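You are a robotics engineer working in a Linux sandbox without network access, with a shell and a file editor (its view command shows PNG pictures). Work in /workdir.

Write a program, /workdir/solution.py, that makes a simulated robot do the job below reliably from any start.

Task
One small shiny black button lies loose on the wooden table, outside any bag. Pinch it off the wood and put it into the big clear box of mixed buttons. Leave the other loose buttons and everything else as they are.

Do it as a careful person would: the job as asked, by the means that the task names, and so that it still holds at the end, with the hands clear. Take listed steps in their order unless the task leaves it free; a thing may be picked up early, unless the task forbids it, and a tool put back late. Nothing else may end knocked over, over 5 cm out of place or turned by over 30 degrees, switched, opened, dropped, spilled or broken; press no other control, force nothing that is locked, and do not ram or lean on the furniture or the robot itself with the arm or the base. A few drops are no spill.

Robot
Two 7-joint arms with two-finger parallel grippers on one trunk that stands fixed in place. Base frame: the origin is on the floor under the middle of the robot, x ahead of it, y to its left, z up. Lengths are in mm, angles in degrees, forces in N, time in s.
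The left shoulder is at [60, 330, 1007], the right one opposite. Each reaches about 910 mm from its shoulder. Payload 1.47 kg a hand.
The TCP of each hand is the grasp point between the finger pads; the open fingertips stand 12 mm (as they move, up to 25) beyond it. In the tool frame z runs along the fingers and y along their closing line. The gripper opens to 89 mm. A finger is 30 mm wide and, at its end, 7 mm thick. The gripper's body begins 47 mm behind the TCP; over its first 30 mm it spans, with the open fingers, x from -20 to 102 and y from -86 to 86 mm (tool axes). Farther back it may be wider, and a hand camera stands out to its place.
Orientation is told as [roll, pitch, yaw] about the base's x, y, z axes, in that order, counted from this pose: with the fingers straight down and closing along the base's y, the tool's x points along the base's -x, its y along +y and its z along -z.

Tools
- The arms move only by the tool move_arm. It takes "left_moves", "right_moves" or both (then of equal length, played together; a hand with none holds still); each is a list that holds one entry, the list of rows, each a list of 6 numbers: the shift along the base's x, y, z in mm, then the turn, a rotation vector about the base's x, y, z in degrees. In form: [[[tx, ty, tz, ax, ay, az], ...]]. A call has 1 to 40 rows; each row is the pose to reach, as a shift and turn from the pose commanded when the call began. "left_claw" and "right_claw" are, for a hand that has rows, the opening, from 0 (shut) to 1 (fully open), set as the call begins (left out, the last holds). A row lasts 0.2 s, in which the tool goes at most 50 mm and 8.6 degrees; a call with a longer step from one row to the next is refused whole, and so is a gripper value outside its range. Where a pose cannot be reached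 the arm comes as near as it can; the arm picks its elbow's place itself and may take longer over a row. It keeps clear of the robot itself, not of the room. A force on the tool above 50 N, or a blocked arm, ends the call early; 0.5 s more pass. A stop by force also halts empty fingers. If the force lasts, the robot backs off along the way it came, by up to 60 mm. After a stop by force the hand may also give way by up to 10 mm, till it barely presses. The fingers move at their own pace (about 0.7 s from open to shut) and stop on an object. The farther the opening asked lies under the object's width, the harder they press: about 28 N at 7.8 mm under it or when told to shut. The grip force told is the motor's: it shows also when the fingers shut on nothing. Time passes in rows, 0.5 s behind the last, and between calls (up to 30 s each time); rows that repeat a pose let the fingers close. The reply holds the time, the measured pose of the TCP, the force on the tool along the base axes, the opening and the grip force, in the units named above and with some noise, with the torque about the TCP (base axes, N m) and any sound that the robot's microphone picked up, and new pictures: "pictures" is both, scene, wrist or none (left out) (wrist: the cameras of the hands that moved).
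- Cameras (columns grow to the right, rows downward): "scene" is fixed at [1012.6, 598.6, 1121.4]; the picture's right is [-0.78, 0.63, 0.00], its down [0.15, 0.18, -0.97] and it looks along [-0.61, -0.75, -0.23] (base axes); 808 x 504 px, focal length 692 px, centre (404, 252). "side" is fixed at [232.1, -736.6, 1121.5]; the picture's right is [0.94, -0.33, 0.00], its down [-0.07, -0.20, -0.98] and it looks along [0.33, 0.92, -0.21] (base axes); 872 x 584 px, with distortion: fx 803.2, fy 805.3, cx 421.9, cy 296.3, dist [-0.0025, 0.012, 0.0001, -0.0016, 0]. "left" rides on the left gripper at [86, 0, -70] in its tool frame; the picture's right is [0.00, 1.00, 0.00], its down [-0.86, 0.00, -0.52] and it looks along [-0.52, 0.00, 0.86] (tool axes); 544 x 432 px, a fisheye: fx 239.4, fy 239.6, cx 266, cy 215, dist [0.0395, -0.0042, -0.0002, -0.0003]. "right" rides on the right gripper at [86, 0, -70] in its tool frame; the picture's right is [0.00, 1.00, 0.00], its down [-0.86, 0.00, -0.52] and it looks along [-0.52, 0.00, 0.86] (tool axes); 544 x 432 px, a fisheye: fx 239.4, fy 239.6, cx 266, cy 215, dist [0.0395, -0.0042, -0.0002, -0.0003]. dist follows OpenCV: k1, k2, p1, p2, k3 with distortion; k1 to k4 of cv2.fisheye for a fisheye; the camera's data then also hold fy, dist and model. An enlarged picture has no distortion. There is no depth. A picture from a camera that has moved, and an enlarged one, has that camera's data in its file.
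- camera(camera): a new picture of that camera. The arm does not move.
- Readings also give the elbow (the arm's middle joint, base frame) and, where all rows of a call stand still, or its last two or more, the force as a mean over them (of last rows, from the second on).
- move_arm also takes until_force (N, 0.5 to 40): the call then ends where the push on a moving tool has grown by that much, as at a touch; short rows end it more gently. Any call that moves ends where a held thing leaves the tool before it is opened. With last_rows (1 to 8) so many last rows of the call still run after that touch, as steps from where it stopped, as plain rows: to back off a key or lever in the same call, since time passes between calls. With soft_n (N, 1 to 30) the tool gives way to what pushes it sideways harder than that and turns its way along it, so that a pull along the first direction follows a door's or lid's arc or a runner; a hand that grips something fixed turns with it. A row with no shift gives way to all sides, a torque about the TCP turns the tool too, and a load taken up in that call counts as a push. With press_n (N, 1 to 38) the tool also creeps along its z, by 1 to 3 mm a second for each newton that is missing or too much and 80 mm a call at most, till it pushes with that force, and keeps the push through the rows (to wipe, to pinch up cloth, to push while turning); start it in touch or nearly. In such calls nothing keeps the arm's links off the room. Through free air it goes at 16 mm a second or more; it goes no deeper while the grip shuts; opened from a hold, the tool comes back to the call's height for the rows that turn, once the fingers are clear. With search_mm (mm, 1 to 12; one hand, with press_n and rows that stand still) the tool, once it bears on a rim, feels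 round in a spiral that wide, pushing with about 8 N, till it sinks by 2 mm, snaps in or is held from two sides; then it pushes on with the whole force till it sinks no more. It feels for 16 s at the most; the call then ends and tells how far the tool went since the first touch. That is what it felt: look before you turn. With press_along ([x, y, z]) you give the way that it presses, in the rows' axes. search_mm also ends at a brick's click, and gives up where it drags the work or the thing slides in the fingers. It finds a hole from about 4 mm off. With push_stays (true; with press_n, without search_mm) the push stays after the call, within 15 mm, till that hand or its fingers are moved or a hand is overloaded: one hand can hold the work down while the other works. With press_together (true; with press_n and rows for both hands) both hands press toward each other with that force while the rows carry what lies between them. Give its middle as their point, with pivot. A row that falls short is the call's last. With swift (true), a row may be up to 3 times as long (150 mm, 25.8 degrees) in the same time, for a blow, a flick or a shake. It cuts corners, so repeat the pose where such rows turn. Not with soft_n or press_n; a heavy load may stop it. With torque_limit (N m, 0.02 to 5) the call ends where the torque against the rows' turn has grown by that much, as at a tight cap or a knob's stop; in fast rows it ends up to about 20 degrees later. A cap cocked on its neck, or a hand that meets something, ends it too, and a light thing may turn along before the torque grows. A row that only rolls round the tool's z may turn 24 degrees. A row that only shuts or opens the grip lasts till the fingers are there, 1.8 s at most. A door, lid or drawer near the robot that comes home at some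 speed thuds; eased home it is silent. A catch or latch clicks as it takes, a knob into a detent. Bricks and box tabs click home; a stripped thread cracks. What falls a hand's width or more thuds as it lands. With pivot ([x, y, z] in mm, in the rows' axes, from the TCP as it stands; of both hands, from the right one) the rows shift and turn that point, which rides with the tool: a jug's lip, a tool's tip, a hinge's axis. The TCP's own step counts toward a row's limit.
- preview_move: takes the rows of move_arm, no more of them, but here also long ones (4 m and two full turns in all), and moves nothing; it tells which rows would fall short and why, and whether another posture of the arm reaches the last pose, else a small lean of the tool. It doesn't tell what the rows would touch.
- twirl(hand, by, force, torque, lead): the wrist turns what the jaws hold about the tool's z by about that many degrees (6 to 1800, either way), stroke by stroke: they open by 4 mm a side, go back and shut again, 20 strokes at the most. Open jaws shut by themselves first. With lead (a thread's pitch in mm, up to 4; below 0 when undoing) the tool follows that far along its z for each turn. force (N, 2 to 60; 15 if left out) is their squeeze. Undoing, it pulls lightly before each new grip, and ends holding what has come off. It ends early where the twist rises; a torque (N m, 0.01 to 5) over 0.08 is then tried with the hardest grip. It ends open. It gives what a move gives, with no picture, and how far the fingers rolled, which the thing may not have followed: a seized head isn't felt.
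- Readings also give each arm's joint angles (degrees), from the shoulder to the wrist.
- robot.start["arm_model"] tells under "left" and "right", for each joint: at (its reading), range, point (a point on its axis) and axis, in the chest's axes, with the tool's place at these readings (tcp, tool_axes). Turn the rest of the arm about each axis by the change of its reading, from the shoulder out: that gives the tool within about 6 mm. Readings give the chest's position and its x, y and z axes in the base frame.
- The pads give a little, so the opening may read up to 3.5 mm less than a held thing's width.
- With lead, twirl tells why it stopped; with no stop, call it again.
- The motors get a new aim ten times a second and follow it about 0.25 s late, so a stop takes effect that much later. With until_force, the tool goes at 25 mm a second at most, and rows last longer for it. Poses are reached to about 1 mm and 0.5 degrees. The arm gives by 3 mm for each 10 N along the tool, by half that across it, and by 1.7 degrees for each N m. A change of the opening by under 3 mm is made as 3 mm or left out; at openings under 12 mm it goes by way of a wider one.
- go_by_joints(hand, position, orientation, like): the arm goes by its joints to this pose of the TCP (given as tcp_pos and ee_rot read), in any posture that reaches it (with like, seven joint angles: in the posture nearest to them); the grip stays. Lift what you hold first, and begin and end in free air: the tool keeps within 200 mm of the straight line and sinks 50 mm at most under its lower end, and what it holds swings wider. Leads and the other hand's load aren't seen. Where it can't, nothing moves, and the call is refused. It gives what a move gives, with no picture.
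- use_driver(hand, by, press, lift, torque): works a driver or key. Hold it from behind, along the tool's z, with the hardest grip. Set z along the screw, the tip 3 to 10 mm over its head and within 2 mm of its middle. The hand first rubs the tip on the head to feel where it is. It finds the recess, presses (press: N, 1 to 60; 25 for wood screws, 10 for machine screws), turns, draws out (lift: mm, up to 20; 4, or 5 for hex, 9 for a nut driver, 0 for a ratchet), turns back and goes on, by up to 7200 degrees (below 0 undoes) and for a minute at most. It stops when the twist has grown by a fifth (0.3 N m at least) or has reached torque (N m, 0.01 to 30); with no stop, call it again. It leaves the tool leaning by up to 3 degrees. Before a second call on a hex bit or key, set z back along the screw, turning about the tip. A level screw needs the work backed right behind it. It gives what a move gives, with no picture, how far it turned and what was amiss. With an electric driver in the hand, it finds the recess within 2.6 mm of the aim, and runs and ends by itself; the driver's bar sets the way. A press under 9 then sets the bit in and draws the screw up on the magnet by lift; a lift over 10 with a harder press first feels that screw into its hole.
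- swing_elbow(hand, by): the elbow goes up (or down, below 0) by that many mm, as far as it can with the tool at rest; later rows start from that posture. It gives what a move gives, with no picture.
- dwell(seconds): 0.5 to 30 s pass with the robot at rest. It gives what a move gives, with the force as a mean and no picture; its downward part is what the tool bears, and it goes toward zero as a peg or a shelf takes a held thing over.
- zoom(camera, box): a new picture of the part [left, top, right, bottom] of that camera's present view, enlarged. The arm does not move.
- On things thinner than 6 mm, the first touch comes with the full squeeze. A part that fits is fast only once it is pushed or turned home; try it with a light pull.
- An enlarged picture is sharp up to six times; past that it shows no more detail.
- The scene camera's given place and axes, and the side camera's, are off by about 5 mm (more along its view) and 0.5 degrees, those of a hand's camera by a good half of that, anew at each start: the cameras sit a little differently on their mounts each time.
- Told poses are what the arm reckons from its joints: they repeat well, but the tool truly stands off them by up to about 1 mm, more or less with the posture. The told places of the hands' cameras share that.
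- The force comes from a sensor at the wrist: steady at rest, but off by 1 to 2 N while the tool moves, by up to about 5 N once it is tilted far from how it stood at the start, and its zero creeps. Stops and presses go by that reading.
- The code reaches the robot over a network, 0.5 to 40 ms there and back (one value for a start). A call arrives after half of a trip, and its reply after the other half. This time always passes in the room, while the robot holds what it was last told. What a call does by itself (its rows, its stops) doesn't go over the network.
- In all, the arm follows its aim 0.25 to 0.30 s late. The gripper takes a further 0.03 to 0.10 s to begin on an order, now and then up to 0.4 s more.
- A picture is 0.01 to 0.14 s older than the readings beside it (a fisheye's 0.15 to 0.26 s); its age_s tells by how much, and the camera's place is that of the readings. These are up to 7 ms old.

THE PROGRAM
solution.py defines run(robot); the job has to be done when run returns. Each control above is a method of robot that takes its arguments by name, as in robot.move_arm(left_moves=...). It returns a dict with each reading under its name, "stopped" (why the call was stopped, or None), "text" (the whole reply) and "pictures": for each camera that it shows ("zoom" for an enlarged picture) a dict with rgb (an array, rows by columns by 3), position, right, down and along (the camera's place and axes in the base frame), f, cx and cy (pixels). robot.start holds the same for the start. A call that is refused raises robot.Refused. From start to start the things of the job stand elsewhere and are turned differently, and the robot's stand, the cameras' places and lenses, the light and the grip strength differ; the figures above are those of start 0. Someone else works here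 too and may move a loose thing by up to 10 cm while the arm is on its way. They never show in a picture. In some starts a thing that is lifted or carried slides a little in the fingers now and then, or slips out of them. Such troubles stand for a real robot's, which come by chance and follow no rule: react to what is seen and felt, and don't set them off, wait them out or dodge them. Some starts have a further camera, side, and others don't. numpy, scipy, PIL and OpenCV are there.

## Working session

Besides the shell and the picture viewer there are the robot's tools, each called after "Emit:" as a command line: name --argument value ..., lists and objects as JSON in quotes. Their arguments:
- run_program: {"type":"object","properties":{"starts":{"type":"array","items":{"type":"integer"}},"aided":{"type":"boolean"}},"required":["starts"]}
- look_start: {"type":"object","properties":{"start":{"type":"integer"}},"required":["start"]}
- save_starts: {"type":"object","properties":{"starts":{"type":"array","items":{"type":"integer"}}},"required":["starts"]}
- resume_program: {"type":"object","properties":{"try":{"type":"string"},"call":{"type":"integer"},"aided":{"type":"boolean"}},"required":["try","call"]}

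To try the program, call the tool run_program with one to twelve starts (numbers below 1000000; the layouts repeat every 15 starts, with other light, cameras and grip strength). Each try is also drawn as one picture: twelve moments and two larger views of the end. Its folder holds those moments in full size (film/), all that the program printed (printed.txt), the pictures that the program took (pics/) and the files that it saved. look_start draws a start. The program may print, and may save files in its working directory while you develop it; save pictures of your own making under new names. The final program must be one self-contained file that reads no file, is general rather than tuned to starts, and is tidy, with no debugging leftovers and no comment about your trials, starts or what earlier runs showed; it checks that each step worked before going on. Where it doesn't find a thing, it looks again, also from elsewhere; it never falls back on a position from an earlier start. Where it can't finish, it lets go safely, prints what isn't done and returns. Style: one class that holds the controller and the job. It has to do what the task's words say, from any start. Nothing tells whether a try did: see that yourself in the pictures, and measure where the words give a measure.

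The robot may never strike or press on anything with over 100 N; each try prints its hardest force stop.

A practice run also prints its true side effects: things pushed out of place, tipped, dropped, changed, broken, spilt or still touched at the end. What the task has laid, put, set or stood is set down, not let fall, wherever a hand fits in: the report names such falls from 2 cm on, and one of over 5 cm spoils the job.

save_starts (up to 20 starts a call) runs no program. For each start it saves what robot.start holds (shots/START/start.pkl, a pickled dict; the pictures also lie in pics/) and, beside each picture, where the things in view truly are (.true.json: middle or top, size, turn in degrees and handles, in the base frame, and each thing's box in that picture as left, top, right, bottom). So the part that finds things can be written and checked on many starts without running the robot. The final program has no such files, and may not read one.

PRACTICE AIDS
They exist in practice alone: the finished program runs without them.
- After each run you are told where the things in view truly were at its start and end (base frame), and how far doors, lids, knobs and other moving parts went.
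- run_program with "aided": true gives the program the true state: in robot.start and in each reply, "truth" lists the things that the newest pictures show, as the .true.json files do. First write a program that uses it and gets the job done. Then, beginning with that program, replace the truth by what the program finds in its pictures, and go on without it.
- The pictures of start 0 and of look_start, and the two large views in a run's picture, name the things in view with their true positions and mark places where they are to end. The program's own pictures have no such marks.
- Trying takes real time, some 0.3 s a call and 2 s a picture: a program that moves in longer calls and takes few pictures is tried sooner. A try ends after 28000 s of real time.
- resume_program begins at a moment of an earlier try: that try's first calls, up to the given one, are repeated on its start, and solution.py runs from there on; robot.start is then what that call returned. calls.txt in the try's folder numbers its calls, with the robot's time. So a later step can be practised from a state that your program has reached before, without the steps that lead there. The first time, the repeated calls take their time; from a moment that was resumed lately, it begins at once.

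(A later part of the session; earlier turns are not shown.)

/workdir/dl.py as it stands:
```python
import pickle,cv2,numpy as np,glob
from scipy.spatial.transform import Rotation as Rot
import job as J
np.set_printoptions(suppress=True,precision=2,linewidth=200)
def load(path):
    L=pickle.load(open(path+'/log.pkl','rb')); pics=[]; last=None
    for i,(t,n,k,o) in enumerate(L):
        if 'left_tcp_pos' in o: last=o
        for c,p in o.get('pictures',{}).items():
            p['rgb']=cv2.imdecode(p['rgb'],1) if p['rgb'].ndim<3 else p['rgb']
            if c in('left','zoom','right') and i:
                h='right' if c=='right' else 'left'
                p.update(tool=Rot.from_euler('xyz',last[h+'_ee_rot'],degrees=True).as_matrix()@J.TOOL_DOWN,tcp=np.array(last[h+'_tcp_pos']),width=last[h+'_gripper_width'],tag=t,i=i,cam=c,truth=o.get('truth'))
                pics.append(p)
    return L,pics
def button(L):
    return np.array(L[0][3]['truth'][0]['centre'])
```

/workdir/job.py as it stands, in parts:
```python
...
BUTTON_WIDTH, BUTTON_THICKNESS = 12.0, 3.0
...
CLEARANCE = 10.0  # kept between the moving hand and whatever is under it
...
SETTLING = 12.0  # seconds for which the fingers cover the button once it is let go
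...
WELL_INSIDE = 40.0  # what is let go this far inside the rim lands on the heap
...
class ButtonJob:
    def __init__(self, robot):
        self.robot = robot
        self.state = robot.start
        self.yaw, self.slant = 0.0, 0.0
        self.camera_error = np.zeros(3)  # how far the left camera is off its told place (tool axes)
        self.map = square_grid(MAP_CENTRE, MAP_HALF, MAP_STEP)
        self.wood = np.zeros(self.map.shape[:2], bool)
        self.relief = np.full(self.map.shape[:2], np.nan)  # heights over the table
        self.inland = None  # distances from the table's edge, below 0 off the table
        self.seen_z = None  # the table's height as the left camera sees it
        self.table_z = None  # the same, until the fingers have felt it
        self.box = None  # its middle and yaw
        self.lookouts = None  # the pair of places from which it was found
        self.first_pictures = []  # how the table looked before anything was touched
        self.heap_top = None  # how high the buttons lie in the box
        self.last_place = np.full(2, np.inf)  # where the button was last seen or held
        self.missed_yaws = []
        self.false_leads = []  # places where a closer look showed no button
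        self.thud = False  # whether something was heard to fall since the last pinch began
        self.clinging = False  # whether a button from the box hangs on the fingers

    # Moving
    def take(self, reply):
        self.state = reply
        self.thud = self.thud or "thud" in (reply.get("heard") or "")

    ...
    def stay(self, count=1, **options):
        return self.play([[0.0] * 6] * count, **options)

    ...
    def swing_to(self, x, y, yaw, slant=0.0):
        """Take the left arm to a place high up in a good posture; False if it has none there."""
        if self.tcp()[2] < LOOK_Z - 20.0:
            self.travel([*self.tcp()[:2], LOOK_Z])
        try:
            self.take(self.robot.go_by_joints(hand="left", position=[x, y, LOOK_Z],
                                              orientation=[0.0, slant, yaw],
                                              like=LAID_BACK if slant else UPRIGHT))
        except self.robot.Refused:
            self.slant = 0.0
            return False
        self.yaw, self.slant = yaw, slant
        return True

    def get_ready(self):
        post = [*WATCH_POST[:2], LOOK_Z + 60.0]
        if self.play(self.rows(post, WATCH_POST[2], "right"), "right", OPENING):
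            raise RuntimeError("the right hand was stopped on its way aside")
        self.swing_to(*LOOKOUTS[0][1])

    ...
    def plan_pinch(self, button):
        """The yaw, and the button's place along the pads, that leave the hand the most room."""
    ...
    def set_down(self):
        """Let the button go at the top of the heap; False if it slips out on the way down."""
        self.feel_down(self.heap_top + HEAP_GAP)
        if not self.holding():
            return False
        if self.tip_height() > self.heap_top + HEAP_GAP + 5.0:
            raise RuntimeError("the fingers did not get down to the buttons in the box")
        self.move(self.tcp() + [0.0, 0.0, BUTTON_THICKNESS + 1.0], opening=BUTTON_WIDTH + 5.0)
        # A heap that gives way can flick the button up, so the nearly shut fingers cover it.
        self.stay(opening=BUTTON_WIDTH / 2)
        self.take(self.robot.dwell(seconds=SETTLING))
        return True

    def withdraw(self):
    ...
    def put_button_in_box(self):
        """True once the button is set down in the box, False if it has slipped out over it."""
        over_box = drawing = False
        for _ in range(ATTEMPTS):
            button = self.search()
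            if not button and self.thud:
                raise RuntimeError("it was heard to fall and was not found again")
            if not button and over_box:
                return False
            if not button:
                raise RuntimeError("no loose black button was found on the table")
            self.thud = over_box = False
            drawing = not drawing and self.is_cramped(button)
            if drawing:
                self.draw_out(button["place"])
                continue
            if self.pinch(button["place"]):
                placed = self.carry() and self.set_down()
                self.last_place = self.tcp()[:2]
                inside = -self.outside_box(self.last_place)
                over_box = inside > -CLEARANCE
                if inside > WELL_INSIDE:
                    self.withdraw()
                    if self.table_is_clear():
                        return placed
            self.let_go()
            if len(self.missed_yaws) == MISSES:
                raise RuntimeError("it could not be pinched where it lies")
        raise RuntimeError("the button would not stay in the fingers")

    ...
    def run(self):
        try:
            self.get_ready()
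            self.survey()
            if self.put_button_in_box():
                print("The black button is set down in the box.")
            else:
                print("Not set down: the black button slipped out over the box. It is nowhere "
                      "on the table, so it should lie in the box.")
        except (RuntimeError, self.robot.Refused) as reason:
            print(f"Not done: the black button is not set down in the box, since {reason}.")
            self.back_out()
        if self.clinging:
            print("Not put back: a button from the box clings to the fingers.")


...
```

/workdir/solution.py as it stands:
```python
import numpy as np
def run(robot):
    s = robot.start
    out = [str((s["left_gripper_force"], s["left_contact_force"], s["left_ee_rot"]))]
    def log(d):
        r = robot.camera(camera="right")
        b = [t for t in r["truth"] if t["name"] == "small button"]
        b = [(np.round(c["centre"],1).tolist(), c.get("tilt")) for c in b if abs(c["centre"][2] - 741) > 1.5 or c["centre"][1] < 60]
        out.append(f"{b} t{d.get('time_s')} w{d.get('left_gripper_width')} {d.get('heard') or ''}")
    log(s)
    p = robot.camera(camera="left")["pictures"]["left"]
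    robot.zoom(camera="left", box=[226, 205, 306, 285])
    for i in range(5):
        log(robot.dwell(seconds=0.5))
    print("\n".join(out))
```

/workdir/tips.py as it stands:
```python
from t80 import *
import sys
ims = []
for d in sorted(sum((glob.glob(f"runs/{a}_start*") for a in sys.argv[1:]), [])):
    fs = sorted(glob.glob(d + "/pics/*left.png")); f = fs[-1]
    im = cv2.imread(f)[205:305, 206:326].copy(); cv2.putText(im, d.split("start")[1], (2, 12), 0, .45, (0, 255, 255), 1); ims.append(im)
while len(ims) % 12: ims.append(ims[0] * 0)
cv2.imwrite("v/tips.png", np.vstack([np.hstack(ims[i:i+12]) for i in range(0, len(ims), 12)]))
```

```bash
cd /workdir && python3 - <<'E'
s=open('job.py').read()
def rep(a,b):
    global s
    assert s.count(a)==1,(s.count(a),a)
    s=s.replace(a,b)
rep('''        # A heap that gives way can flick the button up, so the nearly shut fingers cover it.
        self.stay(opening=BUTTON_WIDTH / 2)
        self.take(self.robot.dwell(seconds=SETTLING))
        return True
''','''        return True

    def cover(self):
        """Keep the nearly shut fingers over the button, since a heap that gives way can flick it."""
        self.stay(opening=BUTTON_WIDTH / 2)
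        self.take(self.robot.dwell(seconds=SETTLING))
''')
rep('''        self.thud = False  # whether something was heard to fall since the last pinch began
''','''        self.thud = False  # whether something was heard to fall since the last pinch began
        self.over_box = False  # whether the button last left the fingers over the box
''')
rep('''            return False
        yaw, offset = self.plan_pinch(button)
''','''            return False
        self.thud = self.over_box = False
        yaw, offset = self.plan_pinch(button)
''')
rep('''        over_box = drawing = False
''','''        placed = drawing = False
''')
rep('''            if not button and over_box:
                return False
''','''            if not button and self.over_box:
                return placed
''')
rep('''            self.thud = over_box = False
''','')
rep('''                over_box = inside > -CLEARANCE
                if inside > WELL_INSIDE:
''','''                self.over_box = inside > -CLEARANCE
                if inside > WELL_INSIDE:
                    self.cover()
''')
rep('''the black button is not set down in the box, since {reason}''','''the black button is not known to be in the box, since {reason}''')
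s=s.replace("since a heap that gives way can flick it.","as a heap that gives way can flick it.")
open('job.py','w').write(s)
E
awk 'length>100' job.py; python3 -c "import job"; cp job.py job_v20.py; cp job.py solution.py; sed -n '/def set_down/,$p' job.py
```

```text
    def set_down(self):
        """Let the button go at the top of the heap; False if it slips out on the way down."""
        self.feel_down(self.heap_top + HEAP_GAP)
        if not self.holding():
            return False
        if self.tip_height() > self.heap_top + HEAP_GAP + 5.0:
            raise RuntimeError("the fingers did not get down to the buttons in the box")
        self.move(self.tcp() + [0.0, 0.0, BUTTON_THICKNESS + 1.0], opening=BUTTON_WIDTH + 5.0)
        return True

    def cover(self):
        """Keep the nearly shut fingers over the button, as a heap that gives way can flick it."""
        self.stay(opening=BUTTON_WIDTH / 2)
        self.take(self.robot.dwell(seconds=SETTLING))

    def withdraw(self):
        """Draw the hand back from the box without any of its buttons clinging to the fingers."""
        for _ in range(4):
            self.move(self.over(self.last_place, self.heap_top + SHEDDING), until_force=TOUCH)
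            for opening in (0.0, OPENING):
                self.stay(opening=opening)
            views = zip(self.first_pictures[::-1], self.lookouts[::-1])
            self.clinging = all(clings(before, self.look_from(spot)) for before, spot in views)
            if not self.clinging:
                return
            self.travel(self.over(self.last_place, HOVER))

    def table_is_clear(self):
        """Watch the heap come to rest and see that the button has stayed in."""
        picture = self.look_from(self.lookouts[1])
        for _ in range(10):
            self.take(self.robot.dwell(seconds=STILL))
            before, picture = picture, self.look()
            if not has_stirred((before, picture), self.last_place, self.seen_z + self.heap_top):
                break
        return not any(map(self.is_loose, self.scan(picture))) and not self.thud

    # The job

    def put_button_in_box(self):
        """True once the button is set down in the box, False if it has slipped out over it."""
        placed = drawing = False
        for _ in range(ATTEMPTS):
            button = self.search()
            if not button and self.thud:
                raise RuntimeError("it was heard to fall and was not found again")
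            if not button and self.over_box:
                return placed
            if not button:
                raise RuntimeError("no loose black button was found on the table")
            drawing = not drawing and self.is_cramped(button)
            if drawing:
                self.draw_out(button["place"])
                continue
            if self.pinch(button["place"]):
                placed = self.carry() and self.set_down()
                self.last_place = self.tcp()[:2]
                inside = -self.outside_box(self.last_place)
                self.over_box = inside > -CLEARANCE
                if inside > WELL_INSIDE:
                    self.cover()
                    self.withdraw()
                    if self.table_is_clear():
                        return placed
            self.let_go()
            if len(self.missed_yaws) == MISSES:
                raise RuntimeError("it could not be pinched where it lies")
        raise RuntimeError("the button would not stay in the fingers")

    def back_out(self):
        """Lay a button that is still held back on the table, and lift the hand clear."""
        if self.holding():
            self.move(self.route(self.last_place))
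            self.feel_down(-20.0)
        self.let_go()

    def run(self):
        try:
            self.get_ready()
            self.survey()
            if self.put_button_in_box():
                print("The black button is set down in the box.")
            else:
                print("Not set down: the black button slipped out over the box. It is nowhere "
                      "on the table, so it should lie in the box.")
        except (RuntimeError, self.robot.Refused) as reason:
            print(f"Not done: the black button is not known to be in the box, since {reason}.")
            self.back_out()
        if self.clinging:
            print("Not put back: a button from the box clings to the fingers.")


def run(robot):
    ButtonJob(robot).run()
```

Emit:
run_program --starts '[332,333,334,335,336,337,338,339,340,341,342,343]'

```text
start 332: the program ran to its end; ended at 71 s after 52 calls; force stops 0; side effects: none; picture: runs/128_start332/film.png
truly, at the start (base frame, mm): small button middle [536.0, 95.0, 741.0], turned 137.0 degrees; button box middle [722.0, -70.0, 779.0], turned -44.0 degrees; baseball cap middle [577.0, 317.0, 768.0]; zip bag middle [581.0, 124.0, 740.0]; large button middle [625.0, 71.0, 742.0], turned 12.0 degrees; large button middle [608.0, 44.0, 742.0], turned 52.0 degrees; large button middle [652.0, 87.0, 742.0], turned -28.0 degrees; small button middle [692.0, 109.0, 741.0], turned 79.0 degrees; zip bag middle [720.0, 133.0, 741.0]
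truly, at the end (base frame, mm): small button middle [688.0, -64.0, 792.0], turned 47.0 degrees; button box middle [722.0, -70.0, 779.0], turned -44.0 degrees; zip bag middle [581.0, 124.0, 740.0]; baseball cap middle [577.0, 317.0, 768.0]; large button middle [625.0, 71.0, 742.0], turned 12.0 degrees; large button middle [608.0, 44.0, 742.0], turned 52.0 degrees; large button middle [652.0, 87.0, 742.0], turned -28.0 degrees; small button middle [692.0, 109.0, 741.0], turned 79.0 degrees; zip bag middle [720.0, 133.0, 741.0]; zip bag middle [752.0, 191.0, 740.0]; zip bag middle [752.0, 209.0, 741.0]; zip bag middle [776.0, 124.0, 743.0]; zip bag middle [783.0, 235.0, 742.0]; large button middle [778.0, 40.0, 742.0], turned 110.0 degrees; bag of large cream buttons middle [822.0, 84.0, 753.0], turned -45.0 degrees; bag of a few white buttons middle [802.0, 285.0, 743.0], turned -45.0 degrees
The black button is set down in the box.

start 333: the program ran to its end; ended at 77 s after 55 calls; force stops 0; side effects: none; picture: runs/128_start333/film.png
truly, at the start (base frame, mm): small button middle [439.0, 176.0, 741.0], turned 110.0 degrees; button box middle [687.0, -35.0, 779.0], turned -44.0 degrees; baseball cap middle [542.0, 352.0, 768.0]; zip bag middle [546.0, 160.0, 740.0]; large button middle [590.0, 107.0, 742.0], turned 12.0 degrees; large button middle [573.0, 79.0, 742.0], turned 52.0 degrees; large button middle [616.0, 122.0, 742.0], turned -28.0 degrees; small button middle [656.0, 144.0, 741.0], turned 79.0 degrees; zip bag middle [685.0, 169.0, 741.0]; zip bag middle [716.0, 244.0, 741.0]; zip bag middle [716.0, 227.0, 740.0]
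truly, at the end (base frame, mm): small button middle [650.0, -32.0, 793.0], turned 79.0 degrees; button box middle [687.0, -35.0, 779.0], turned -44.0 degrees; zip bag middle [546.0, 160.0, 740.0]; large button middle [590.0, 107.0, 742.0], turned 12.0 degrees; large button middle [573.0, 79.0, 742.0], turned 52.0 degrees; large button middle [616.0, 122.0, 742.0], turned -28.0 degrees; small button middle [656.0, 144.0, 741.0], turned 79.0 degrees; baseball cap middle [542.0, 352.0, 768.0]; zip bag middle [685.0, 169.0, 741.0]; zip bag middle [716.0, 227.0, 740.0]; zip bag middle [716.0, 244.0, 741.0]; zip bag middle [741.0, 159.0, 743.0]; large button middle [743.0, 75.0, 742.0], turned 110.0 degrees; bag of large cream buttons middle [787.0, 119.0, 753.0], turned -45.0 degrees; zip bag middle [748.0, 271.0, 742.0]; bag of blue buttons middle [804.0, 152.0, 746.0], turned -45.0 degrees
The black button is set down in the box.

start 334: the program ran to its end; ended at 72 s after 52 calls; force stops 0; side effects: none; picture: runs/128_start334/film.png
truly, at the start (base frame, mm): small button middle [474.0, 209.0, 741.0], turned -42.0 degrees; button box middle [722.0, -70.0, 779.0], turned -44.0 degrees; baseball cap middle [577.0, 317.0, 768.0]; zip bag middle [581.0, 124.0, 740.0]; large button middle [625.0, 71.0, 742.0], turned 12.0 degrees; large button middle [608.0, 44.0, 742.0], turned 52.0 degrees; large button middle [652.0, 87.0, 742.0], turned -28.0 degrees; small button middle [692.0, 109.0, 741.0], turned 79.0 degrees
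truly, at the end (base frame, mm): small button middle [696.0, -59.0, 790.0], turned 12.0 degrees; button box middle [722.0, -70.0, 779.0], turned -44.0 degrees; zip bag middle [581.0, 124.0, 740.0]; baseball cap middle [577.0, 317.0, 768.0]; large button middle [625.0, 71.0, 742.0], turned 12.0 degrees; large button middle [608.0, 44.0, 742.0], turned 52.0 degrees; large button middle [652.0, 87.0, 742.0], turned -28.0 degrees; small button middle [692.0, 109.0, 741.0], turned 79.0 degrees; zip bag middle [720.0, 133.0, 741.0]; zip bag middle [752.0, 191.0, 740.0]; zip bag middle [752.0, 209.0, 741.0]; zip bag middle [776.0, 124.0, 743.0]; zip bag middle [783.0, 235.0, 742.0]; large button middle [778.0, 40.0, 742.0], turned 110.0 degrees; bag of large cream buttons middle [822.0, 84.0, 753.0], turned -45.0 degrees; bag of a few white buttons middle [802.0, 285.0, 743.0], turned -45.0 degrees
The black button is set down in the box.

start 335: the program ran to its end; ended at 75 s after 56 calls; force stops 0; side effects: none; picture: runs/128_start335/film.png
truly, at the start (base frame, mm): small button middle [415.0, 275.0, 741.0], turned 134.0 degrees; button box middle [722.0, 0.0, 779.0], turned -44.0 degrees; baseball cap middle [577.0, 387.0, 768.0]; zip bag middle [581.0, 195.0, 740.0]; large button middle [625.0, 142.0, 742.0], turned 12.0 degrees; large button middle [608.0, 114.0, 742.0], turned 52.0 degrees; large button middle [652.0, 158.0, 742.0], turned -28.0 degrees; small button middle [692.0, 179.0, 741.0], turned 79.0 degrees; zip bag middle [720.0, 204.0, 741.0]; zip bag middle [752.0, 280.0, 741.0]; zip bag middle [752.0, 262.0, 740.0]
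truly, at the end (base frame, mm): small button middle [685.0, 5.0, 793.0], turned 155.0 degrees; button box middle [722.0, 0.0, 779.0], turned -44.0 degrees; zip bag middle [581.0, 195.0, 740.0]; large button middle [608.0, 114.0, 742.0], turned 52.0 degrees; large button middle [625.0, 142.0, 742.0], turned 12.0 degrees; large button middle [652.0, 158.0, 742.0], turned -28.0 degrees; small button middle [692.0, 179.0, 741.0], turned 79.0 degrees; baseball cap middle [577.0, 387.0, 768.0]; zip bag middle [720.0, 204.0, 741.0]; zip bag middle [776.0, 195.0, 743.0]; zip bag middle [752.0, 262.0, 740.0]; large button middle [778.0, 110.0, 742.0], turned 110.0 degrees; zip bag middle [752.0, 280.0, 741.0]; bag of large cream buttons middle [822.0, 154.0, 753.0], turned -45.0 degrees; zip bag middle [783.0, 306.0, 742.0]; bag of blue buttons middle [839.0, 188.0, 746.0], turned -45.0 degrees
The black button is set down in the box.

start 336: the program ran to its end; ended at 79 s after 63 calls; force stops 0; side effects: none; picture: runs/128_start336/film.png
truly, at the start (base frame, mm): small button middle [641.0, 251.0, 741.0], turned 159.0 degrees; button box middle [687.0, -35.0, 779.0], turned -44.0 degrees; baseball cap middle [542.0, 352.0, 768.0]; zip bag middle [546.0, 160.0, 740.0]; large button middle [590.0, 107.0, 742.0], turned 12.0 degrees; large button middle [616.0, 122.0, 742.0], turned -28.0 degrees; large button middle [573.0, 79.0, 742.0], turned 52.0 degrees; small button middle [656.0, 144.0, 741.0], turned 79.0 degrees; zip bag middle [685.0, 169.0, 741.0]; zip bag middle [716.0, 244.0, 741.0]; zip bag middle [716.0, 227.0, 740.0]; zip bag middle [748.0, 271.0, 742.0]; bag of a few white buttons middle [767.0, 320.0, 743.0], turned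 -45.0 degrees; zip bag middle [741.0, 159.0, 743.0]; bag of cord locks middle [802.0, 239.0, 746.0], turned -45.0 degrees
truly, at the end (base frame, mm): small button middle [655.0, -25.0, 790.0], turned -166.0 degrees; button box middle [687.0, -35.0, 779.0], turned -44.0 degrees; zip bag middle [546.0, 160.0, 740.0]; large button middle [590.0, 107.0, 742.0], turned 12.0 degrees; large button middle [573.0, 79.0, 742.0], turned 52.0 degrees; large button middle [616.0, 122.0, 742.0], turned -28.0 degrees; small button middle [656.0, 144.0, 741.0], turned 79.0 degrees; baseball cap middle [542.0, 352.0, 768.0]; zip bag middle [685.0, 169.0, 741.0]; zip bag middle [716.0, 227.0, 740.0]; zip bag middle [716.0, 244.0, 741.0]; zip bag middle [741.0, 159.0, 743.0]; large button middle [743.0, 75.0, 742.0], turned 110.0 degrees; bag of large cream buttons middle [787.0, 119.0, 753.0], turned -45.0 degrees; zip bag middle [748.0, 271.0, 742.0]; bag of blue buttons middle [804.0, 152.0, 746.0], turned -45.0 degrees
The black button is set down in the box.

start 337: the program ran to its end; ended at 70 s after 53 calls; force stops 0; side effects: small button was let fall 4 cm into its place; picture: runs/128_start337/film.png
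truly, at the start (base frame, mm): small button middle [407.0, 207.0, 741.0], turned -171.0 degrees; button box middle [722.0, -70.0, 779.0], turned -44.0 degrees; large button middle [608.0, 44.0, 742.0], turned 52.0 degrees; large button middle [625.0, 71.0, 742.0], turned 12.0 degrees; zip bag middle [581.0, 124.0, 740.0]; large button middle [652.0, 87.0, 742.0], turned -28.0 degrees; baseball cap middle [577.0, 317.0, 768.0]; small button middle [692.0, 109.0, 741.0], turned 79.0 degrees; large button middle [778.0, 40.0, 742.0], turned 110.0 degrees
truly, at the end (base frame, mm): small button middle [633.0, -10.0, 774.0], turned -152.0 degrees; button box middle [722.0, -70.0, 779.0], turned -44.0 degrees; zip bag middle [581.0, 124.0, 740.0]; baseball cap middle [577.0, 317.0, 768.0]; large button middle [625.0, 71.0, 742.0], turned 12.0 degrees; large button middle [608.0, 44.0, 742.0], turned 52.0 degrees; large button middle [652.0, 87.0, 742.0], turned -28.0 degrees; small button middle [692.0, 109.0, 741.0], turned 79.0 degrees; zip bag middle [720.0, 133.0, 741.0]; zip bag middle [752.0, 191.0, 740.0]; zip bag middle [752.0, 209.0, 741.0]; zip bag middle [776.0, 124.0, 743.0]; zip bag middle [783.0, 235.0, 742.0]; large button middle [778.0, 40.0, 742.0], turned 110.0 degrees; bag of large cream buttons middle [822.0, 84.0, 753.0], turned -45.0 degrees; bag of a few white buttons middle [802.0, 285.0, 743.0], turned -45.0 degrees
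Not set down: the black button slipped out over the box. It is nowhere on the table, so it should lie in the box.

start 338: the program ran to its end; ended at 77 s after 54 calls; force stops 0; side effects: none; picture: runs/128_start338/film.png
truly, at the start (base frame, mm): small button middle [450.0, 275.0, 741.0], turned -94.0 degrees; button box middle [722.0, 0.0, 779.0], turned -44.0 degrees; large button middle [608.0, 114.0, 742.0], turned 52.0 degrees; large button middle [625.0, 142.0, 742.0], turned 12.0 degrees; zip bag middle [581.0, 195.0, 740.0]
truly, at the end (base frame, mm): small button middle [690.0, 1.0, 794.0], turned -61.0 degrees; button box middle [722.0, 0.0, 779.0], turned -44.0 degrees; zip bag middle [581.0, 195.0, 740.0]; large button middle [608.0, 114.0, 742.0], turned 52.0 degrees; large button middle [625.0, 142.0, 742.0], turned 12.0 degrees; large button middle [652.0, 158.0, 742.0], turned -28.0 degrees; small button middle [692.0, 179.0, 741.0], turned 79.0 degrees; baseball cap middle [577.0, 387.0, 768.0]; zip bag middle [720.0, 204.0, 741.0]; zip bag middle [776.0, 195.0, 743.0]; zip bag middle [752.0, 262.0, 740.0]; large button middle [778.0, 110.0, 742.0], turned 110.0 degrees; zip bag middle [752.0, 280.0, 741.0]; bag of large cream buttons middle [822.0, 154.0, 753.0], turned -45.0 degrees; zip bag middle [783.0, 306.0, 742.0]; bag of blue buttons middle [839.0, 188.0, 746.0], turned -45.0 degrees
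The black button is set down in the box.

start 339: the program ran to its end; ended at 72 s after 52 calls; force stops 0; side effects: small button was let fall 2 cm into its place; picture: runs/128_start339/film.png
truly, at the start (base frame, mm): small button middle [421.0, 159.0, 741.0], turned 60.0 degrees; button box middle [722.0, -70.0, 779.0], turned -44.0 degrees; baseball cap middle [577.0, 317.0, 768.0]; zip bag middle [581.0, 124.0, 740.0]; large button middle [608.0, 44.0, 742.0], turned 52.0 degrees; large button middle [625.0, 71.0, 742.0], turned 12.0 degrees; large button middle [652.0, 87.0, 742.0], turned -28.0 degrees
truly, at the end (base frame, mm): small button middle [691.0, -80.0, 788.0], turned -25.0 degrees; button box middle [722.0, -70.0, 779.0], turned -44.0 degrees; zip bag middle [581.0, 124.0, 740.0]; baseball cap middle [577.0, 317.0, 768.0]; large button middle [625.0, 71.0, 742.0], turned 12.0 degrees; large button middle [608.0, 44.0, 742.0], turned 52.0 degrees; large button middle [652.0, 87.0, 742.0], turned -28.0 degrees; small button middle [692.0, 109.0, 741.0], turned 79.0 degrees; zip bag middle [720.0, 133.0, 741.0]; zip bag middle [752.0, 191.0, 740.0]; zip bag middle [752.0, 209.0, 741.0]; zip bag middle [776.0, 124.0, 743.0]; zip bag middle [783.0, 235.0, 742.0]; large button middle [778.0, 40.0, 742.0], turned 110.0 degrees; bag of large cream buttons middle [822.0, 84.0, 753.0], turned -45.0 degrees; bag of a few white buttons middle [802.0, 285.0, 743.0], turned -45.0 degrees
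The black button is set down in the box.

start 340: the program ran to its end; ended at 68 s after 52 calls; force stops 0; side effects: none; picture: runs/128_start340/film.png
truly, at the start (base frame, mm): small button middle [428.0, 274.0, 741.0], turned 79.0 degrees; button box middle [722.0, 0.0, 779.0], turned -44.0 degrees; baseball cap middle [577.0, 387.0, 768.0]; zip bag middle [581.0, 195.0, 740.0]; large button middle [608.0, 114.0, 742.0], turned 52.0 degrees; large button middle [625.0, 142.0, 742.0], turned 12.0 degrees; large button middle [652.0, 158.0, 742.0], turned -28.0 degrees
truly, at the end (base frame, mm): small button middle [687.0, 7.0, 793.0], turned 162.0 degrees; button box middle [722.0, 0.0, 779.0], turned -44.0 degrees; zip bag middle [581.0, 195.0, 740.0]; large button middle [608.0, 114.0, 742.0], turned 52.0 degrees; large button middle [625.0, 142.0, 742.0], turned 12.0 degrees; large button middle [652.0, 158.0, 742.0], turned -28.0 degrees; small button middle [692.0, 179.0, 741.0], turned 79.0 degrees; baseball cap middle [577.0, 387.0, 768.0]; zip bag middle [720.0, 204.0, 741.0]; zip bag middle [776.0, 195.0, 743.0]; zip bag middle [752.0, 262.0, 740.0]; large button middle [778.0, 110.0, 742.0], turned 110.0 degrees; zip bag middle [752.0, 280.0, 741.0]; bag of large cream buttons middle [822.0, 154.0, 753.0], turned -45.0 degrees; zip bag middle [783.0, 306.0, 742.0]; bag of blue buttons middle [839.0, 188.0, 746.0], turned -45.0 degrees
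The black button is set down in the box.

start 341: the program ran to its end; ended at 75 s after 57 calls; force stops 0; side effects: none; picture: runs/128_start341/film.png
truly, at the start (base frame, mm): small button middle [455.0, 189.0, 741.0], turned 50.0 degrees; button box middle [722.0, -70.0, 779.0], turned -44.0 degrees; baseball cap middle [577.0, 317.0, 768.0]; zip bag middle [581.0, 124.0, 740.0]; large button middle [608.0, 44.0, 742.0], turned 52.0 degrees; large button middle [625.0, 71.0, 742.0], turned 12.0 degrees; large button middle [652.0, 87.0, 742.0], turned -28.0 degrees; zip bag middle [720.0, 133.0, 741.0]
truly, at the end (base frame, mm): small button middle [695.0, -74.0, 793.0], turned 36.0 degrees; button box middle [722.0, -70.0, 779.0], turned -44.0 degrees; zip bag middle [581.0, 124.0, 740.0]; baseball cap middle [577.0, 317.0, 768.0]; large button middle [625.0, 71.0, 742.0], turned 12.0 degrees; large button middle [608.0, 44.0, 742.0], turned 52.0 degrees; large button middle [652.0, 87.0, 742.0], turned -28.0 degrees; small button middle [692.0, 109.0, 741.0], turned 79.0 degrees; zip bag middle [720.0, 133.0, 741.0]; zip bag middle [752.0, 191.0, 740.0]; zip bag middle [752.0, 209.0, 741.0]; zip bag middle [776.0, 124.0, 743.0]; zip bag middle [783.0, 235.0, 742.0]; large button middle [778.0, 40.0, 742.0], turned 110.0 degrees; bag of large cream buttons middle [822.0, 84.0, 753.0], turned -45.0 degrees; bag of a few white buttons middle [802.0, 285.0, 743.0], turned -45.0 degrees
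The black button is set down in the box.

start 342: the program ran to its end; ended at 78 s after 57 calls; force stops 0; side effects: none; picture: runs/128_start342/film.png
truly, at the start (base frame, mm): small button middle [538.0, 53.0, 741.0], turned -79.0 degrees; button box middle [722.0, -71.0, 779.0], turned -44.0 degrees; zip bag middle [581.0, 124.0, 740.0]; baseball cap middle [578.0, 316.0, 768.0]; large button middle [608.0, 43.0, 742.0], turned 52.0 degrees; large button middle [625.0, 71.0, 742.0], turned 12.0 degrees; large button middle [652.0, 87.0, 742.0], turned -28.0 degrees; small button middle [692.0, 108.0, 741.0], turned 79.0 degrees; zip bag middle [720.0, 133.0, 741.0]
truly, at the end (base frame, mm): small button middle [679.0, -70.0, 796.0], turned -114.0 degrees; button box middle [722.0, -71.0, 779.0], turned -44.0 degrees; zip bag middle [581.0, 124.0, 740.0]; baseball cap middle [578.0, 316.0, 768.0]; large button middle [625.0, 71.0, 742.0], turned 12.0 degrees; large button middle [608.0, 43.0, 742.0], turned 52.0 degrees; large button middle [652.0, 87.0, 742.0], turned -28.0 degrees; small button middle [692.0, 108.0, 741.0], turned 79.0 degrees; zip bag middle [720.0, 133.0, 741.0]; zip bag middle [752.0, 191.0, 740.0]; zip bag middle [752.0, 209.0, 741.0]; zip bag middle [776.0, 124.0, 743.0]; zip bag middle [784.0, 235.0, 742.0]; large button middle [778.0, 39.0, 742.0], turned 110.0 degrees; bag of large cream buttons middle [822.0, 83.0, 753.0], turned -45.0 degrees; bag of a few white buttons middle [803.0, 285.0, 743.0], turned -45.0 degrees
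The black button is set down in the box.

start 343: the program ran to its end; ended at 76 s after 57 calls; force stops 0; side effects: none; picture: runs/128_start343/film.png
truly, at the start (base frame, mm): small button middle [401.0, 169.0, 741.0], turned -130.0 degrees; button box middle [687.0, -106.0, 779.0], turned -44.0 degrees; baseball cap middle [542.0, 281.0, 768.0]; zip bag middle [546.0, 89.0, 740.0]; large button middle [573.0, 8.0, 742.0], turned 52.0 degrees; large button middle [590.0, 36.0, 742.0], turned 12.0 degrees; large button middle [616.0, 52.0, 742.0], turned -28.0 degrees; small button middle [656.0, 73.0, 741.0], turned 79.0 degrees; zip bag middle [685.0, 98.0, 741.0]
truly, at the end (base frame, mm): small button middle [656.0, -99.0, 794.0], turned -145.0 degrees; button box middle [687.0, -106.0, 779.0], turned -44.0 degrees; baseball cap middle [542.0, 281.0, 768.0]; zip bag middle [546.0, 89.0, 740.0]; large button middle [590.0, 36.0, 742.0], turned 12.0 degrees; large button middle [616.0, 52.0, 742.0], turned -28.0 degrees; large button middle [573.0, 8.0, 742.0], turned 52.0 degrees; small button middle [656.0, 73.0, 741.0], turned 79.0 degrees; zip bag middle [685.0, 98.0, 741.0]; zip bag middle [716.0, 174.0, 741.0]; zip bag middle [716.0, 156.0, 740.0]; zip bag middle [741.0, 89.0, 743.0]; zip bag middle [748.0, 200.0, 742.0]; bag of a few white buttons middle [767.0, 250.0, 743.0], turned -45.0 degrees; large button middle [743.0, 4.0, 742.0], turned 110.0 degrees; bag of large cream buttons middle [787.0, 48.0, 753.0], turned -45.0 degrees
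The black button is set down in the box.
```

```bash
cd /workdir && python3 tips.py 128; cat hd.py | head -20
```

```text
from dl import *; from mont import mont
import sys
ims=[]
for r in sys.argv[1:]:
    L,P=load('runs/'+r)
    box=np.array([t for t in L[0][3]['truth'] if t['name']=='button box'][0]['centre'])
    F=[p for p in P if p['cam']=='left']
    b=F[-1]; a=min(F[:3],key=lambda p:np.linalg.norm(p['position']-b['position']))
    g=(J.square_grid((0,0),150,.7)@J.turn(-44).T+box[:2])[:,55:-55]
    A,B=[J.top_view(p,g,790)[0].astype(np.uint8)[::-1,::-1,::-1].copy() for p in (a,b)]
    d=cv2.absdiff(A,B); print(r,d[70:-70,60:-60].mean().round(1))
    im=np.hstack([A,B,cv2.add(d,d)]); cv2.putText(im,r,(5,20),0,.7,(0,255,255),2); ims.append(im)
while len(ims)%2: ims.append(ims[0]*0)
cv2.imwrite('v/m.png',np.vstack([np.hstack(ims[i:i+2]) for i in range(0,len(ims),2)]))
```

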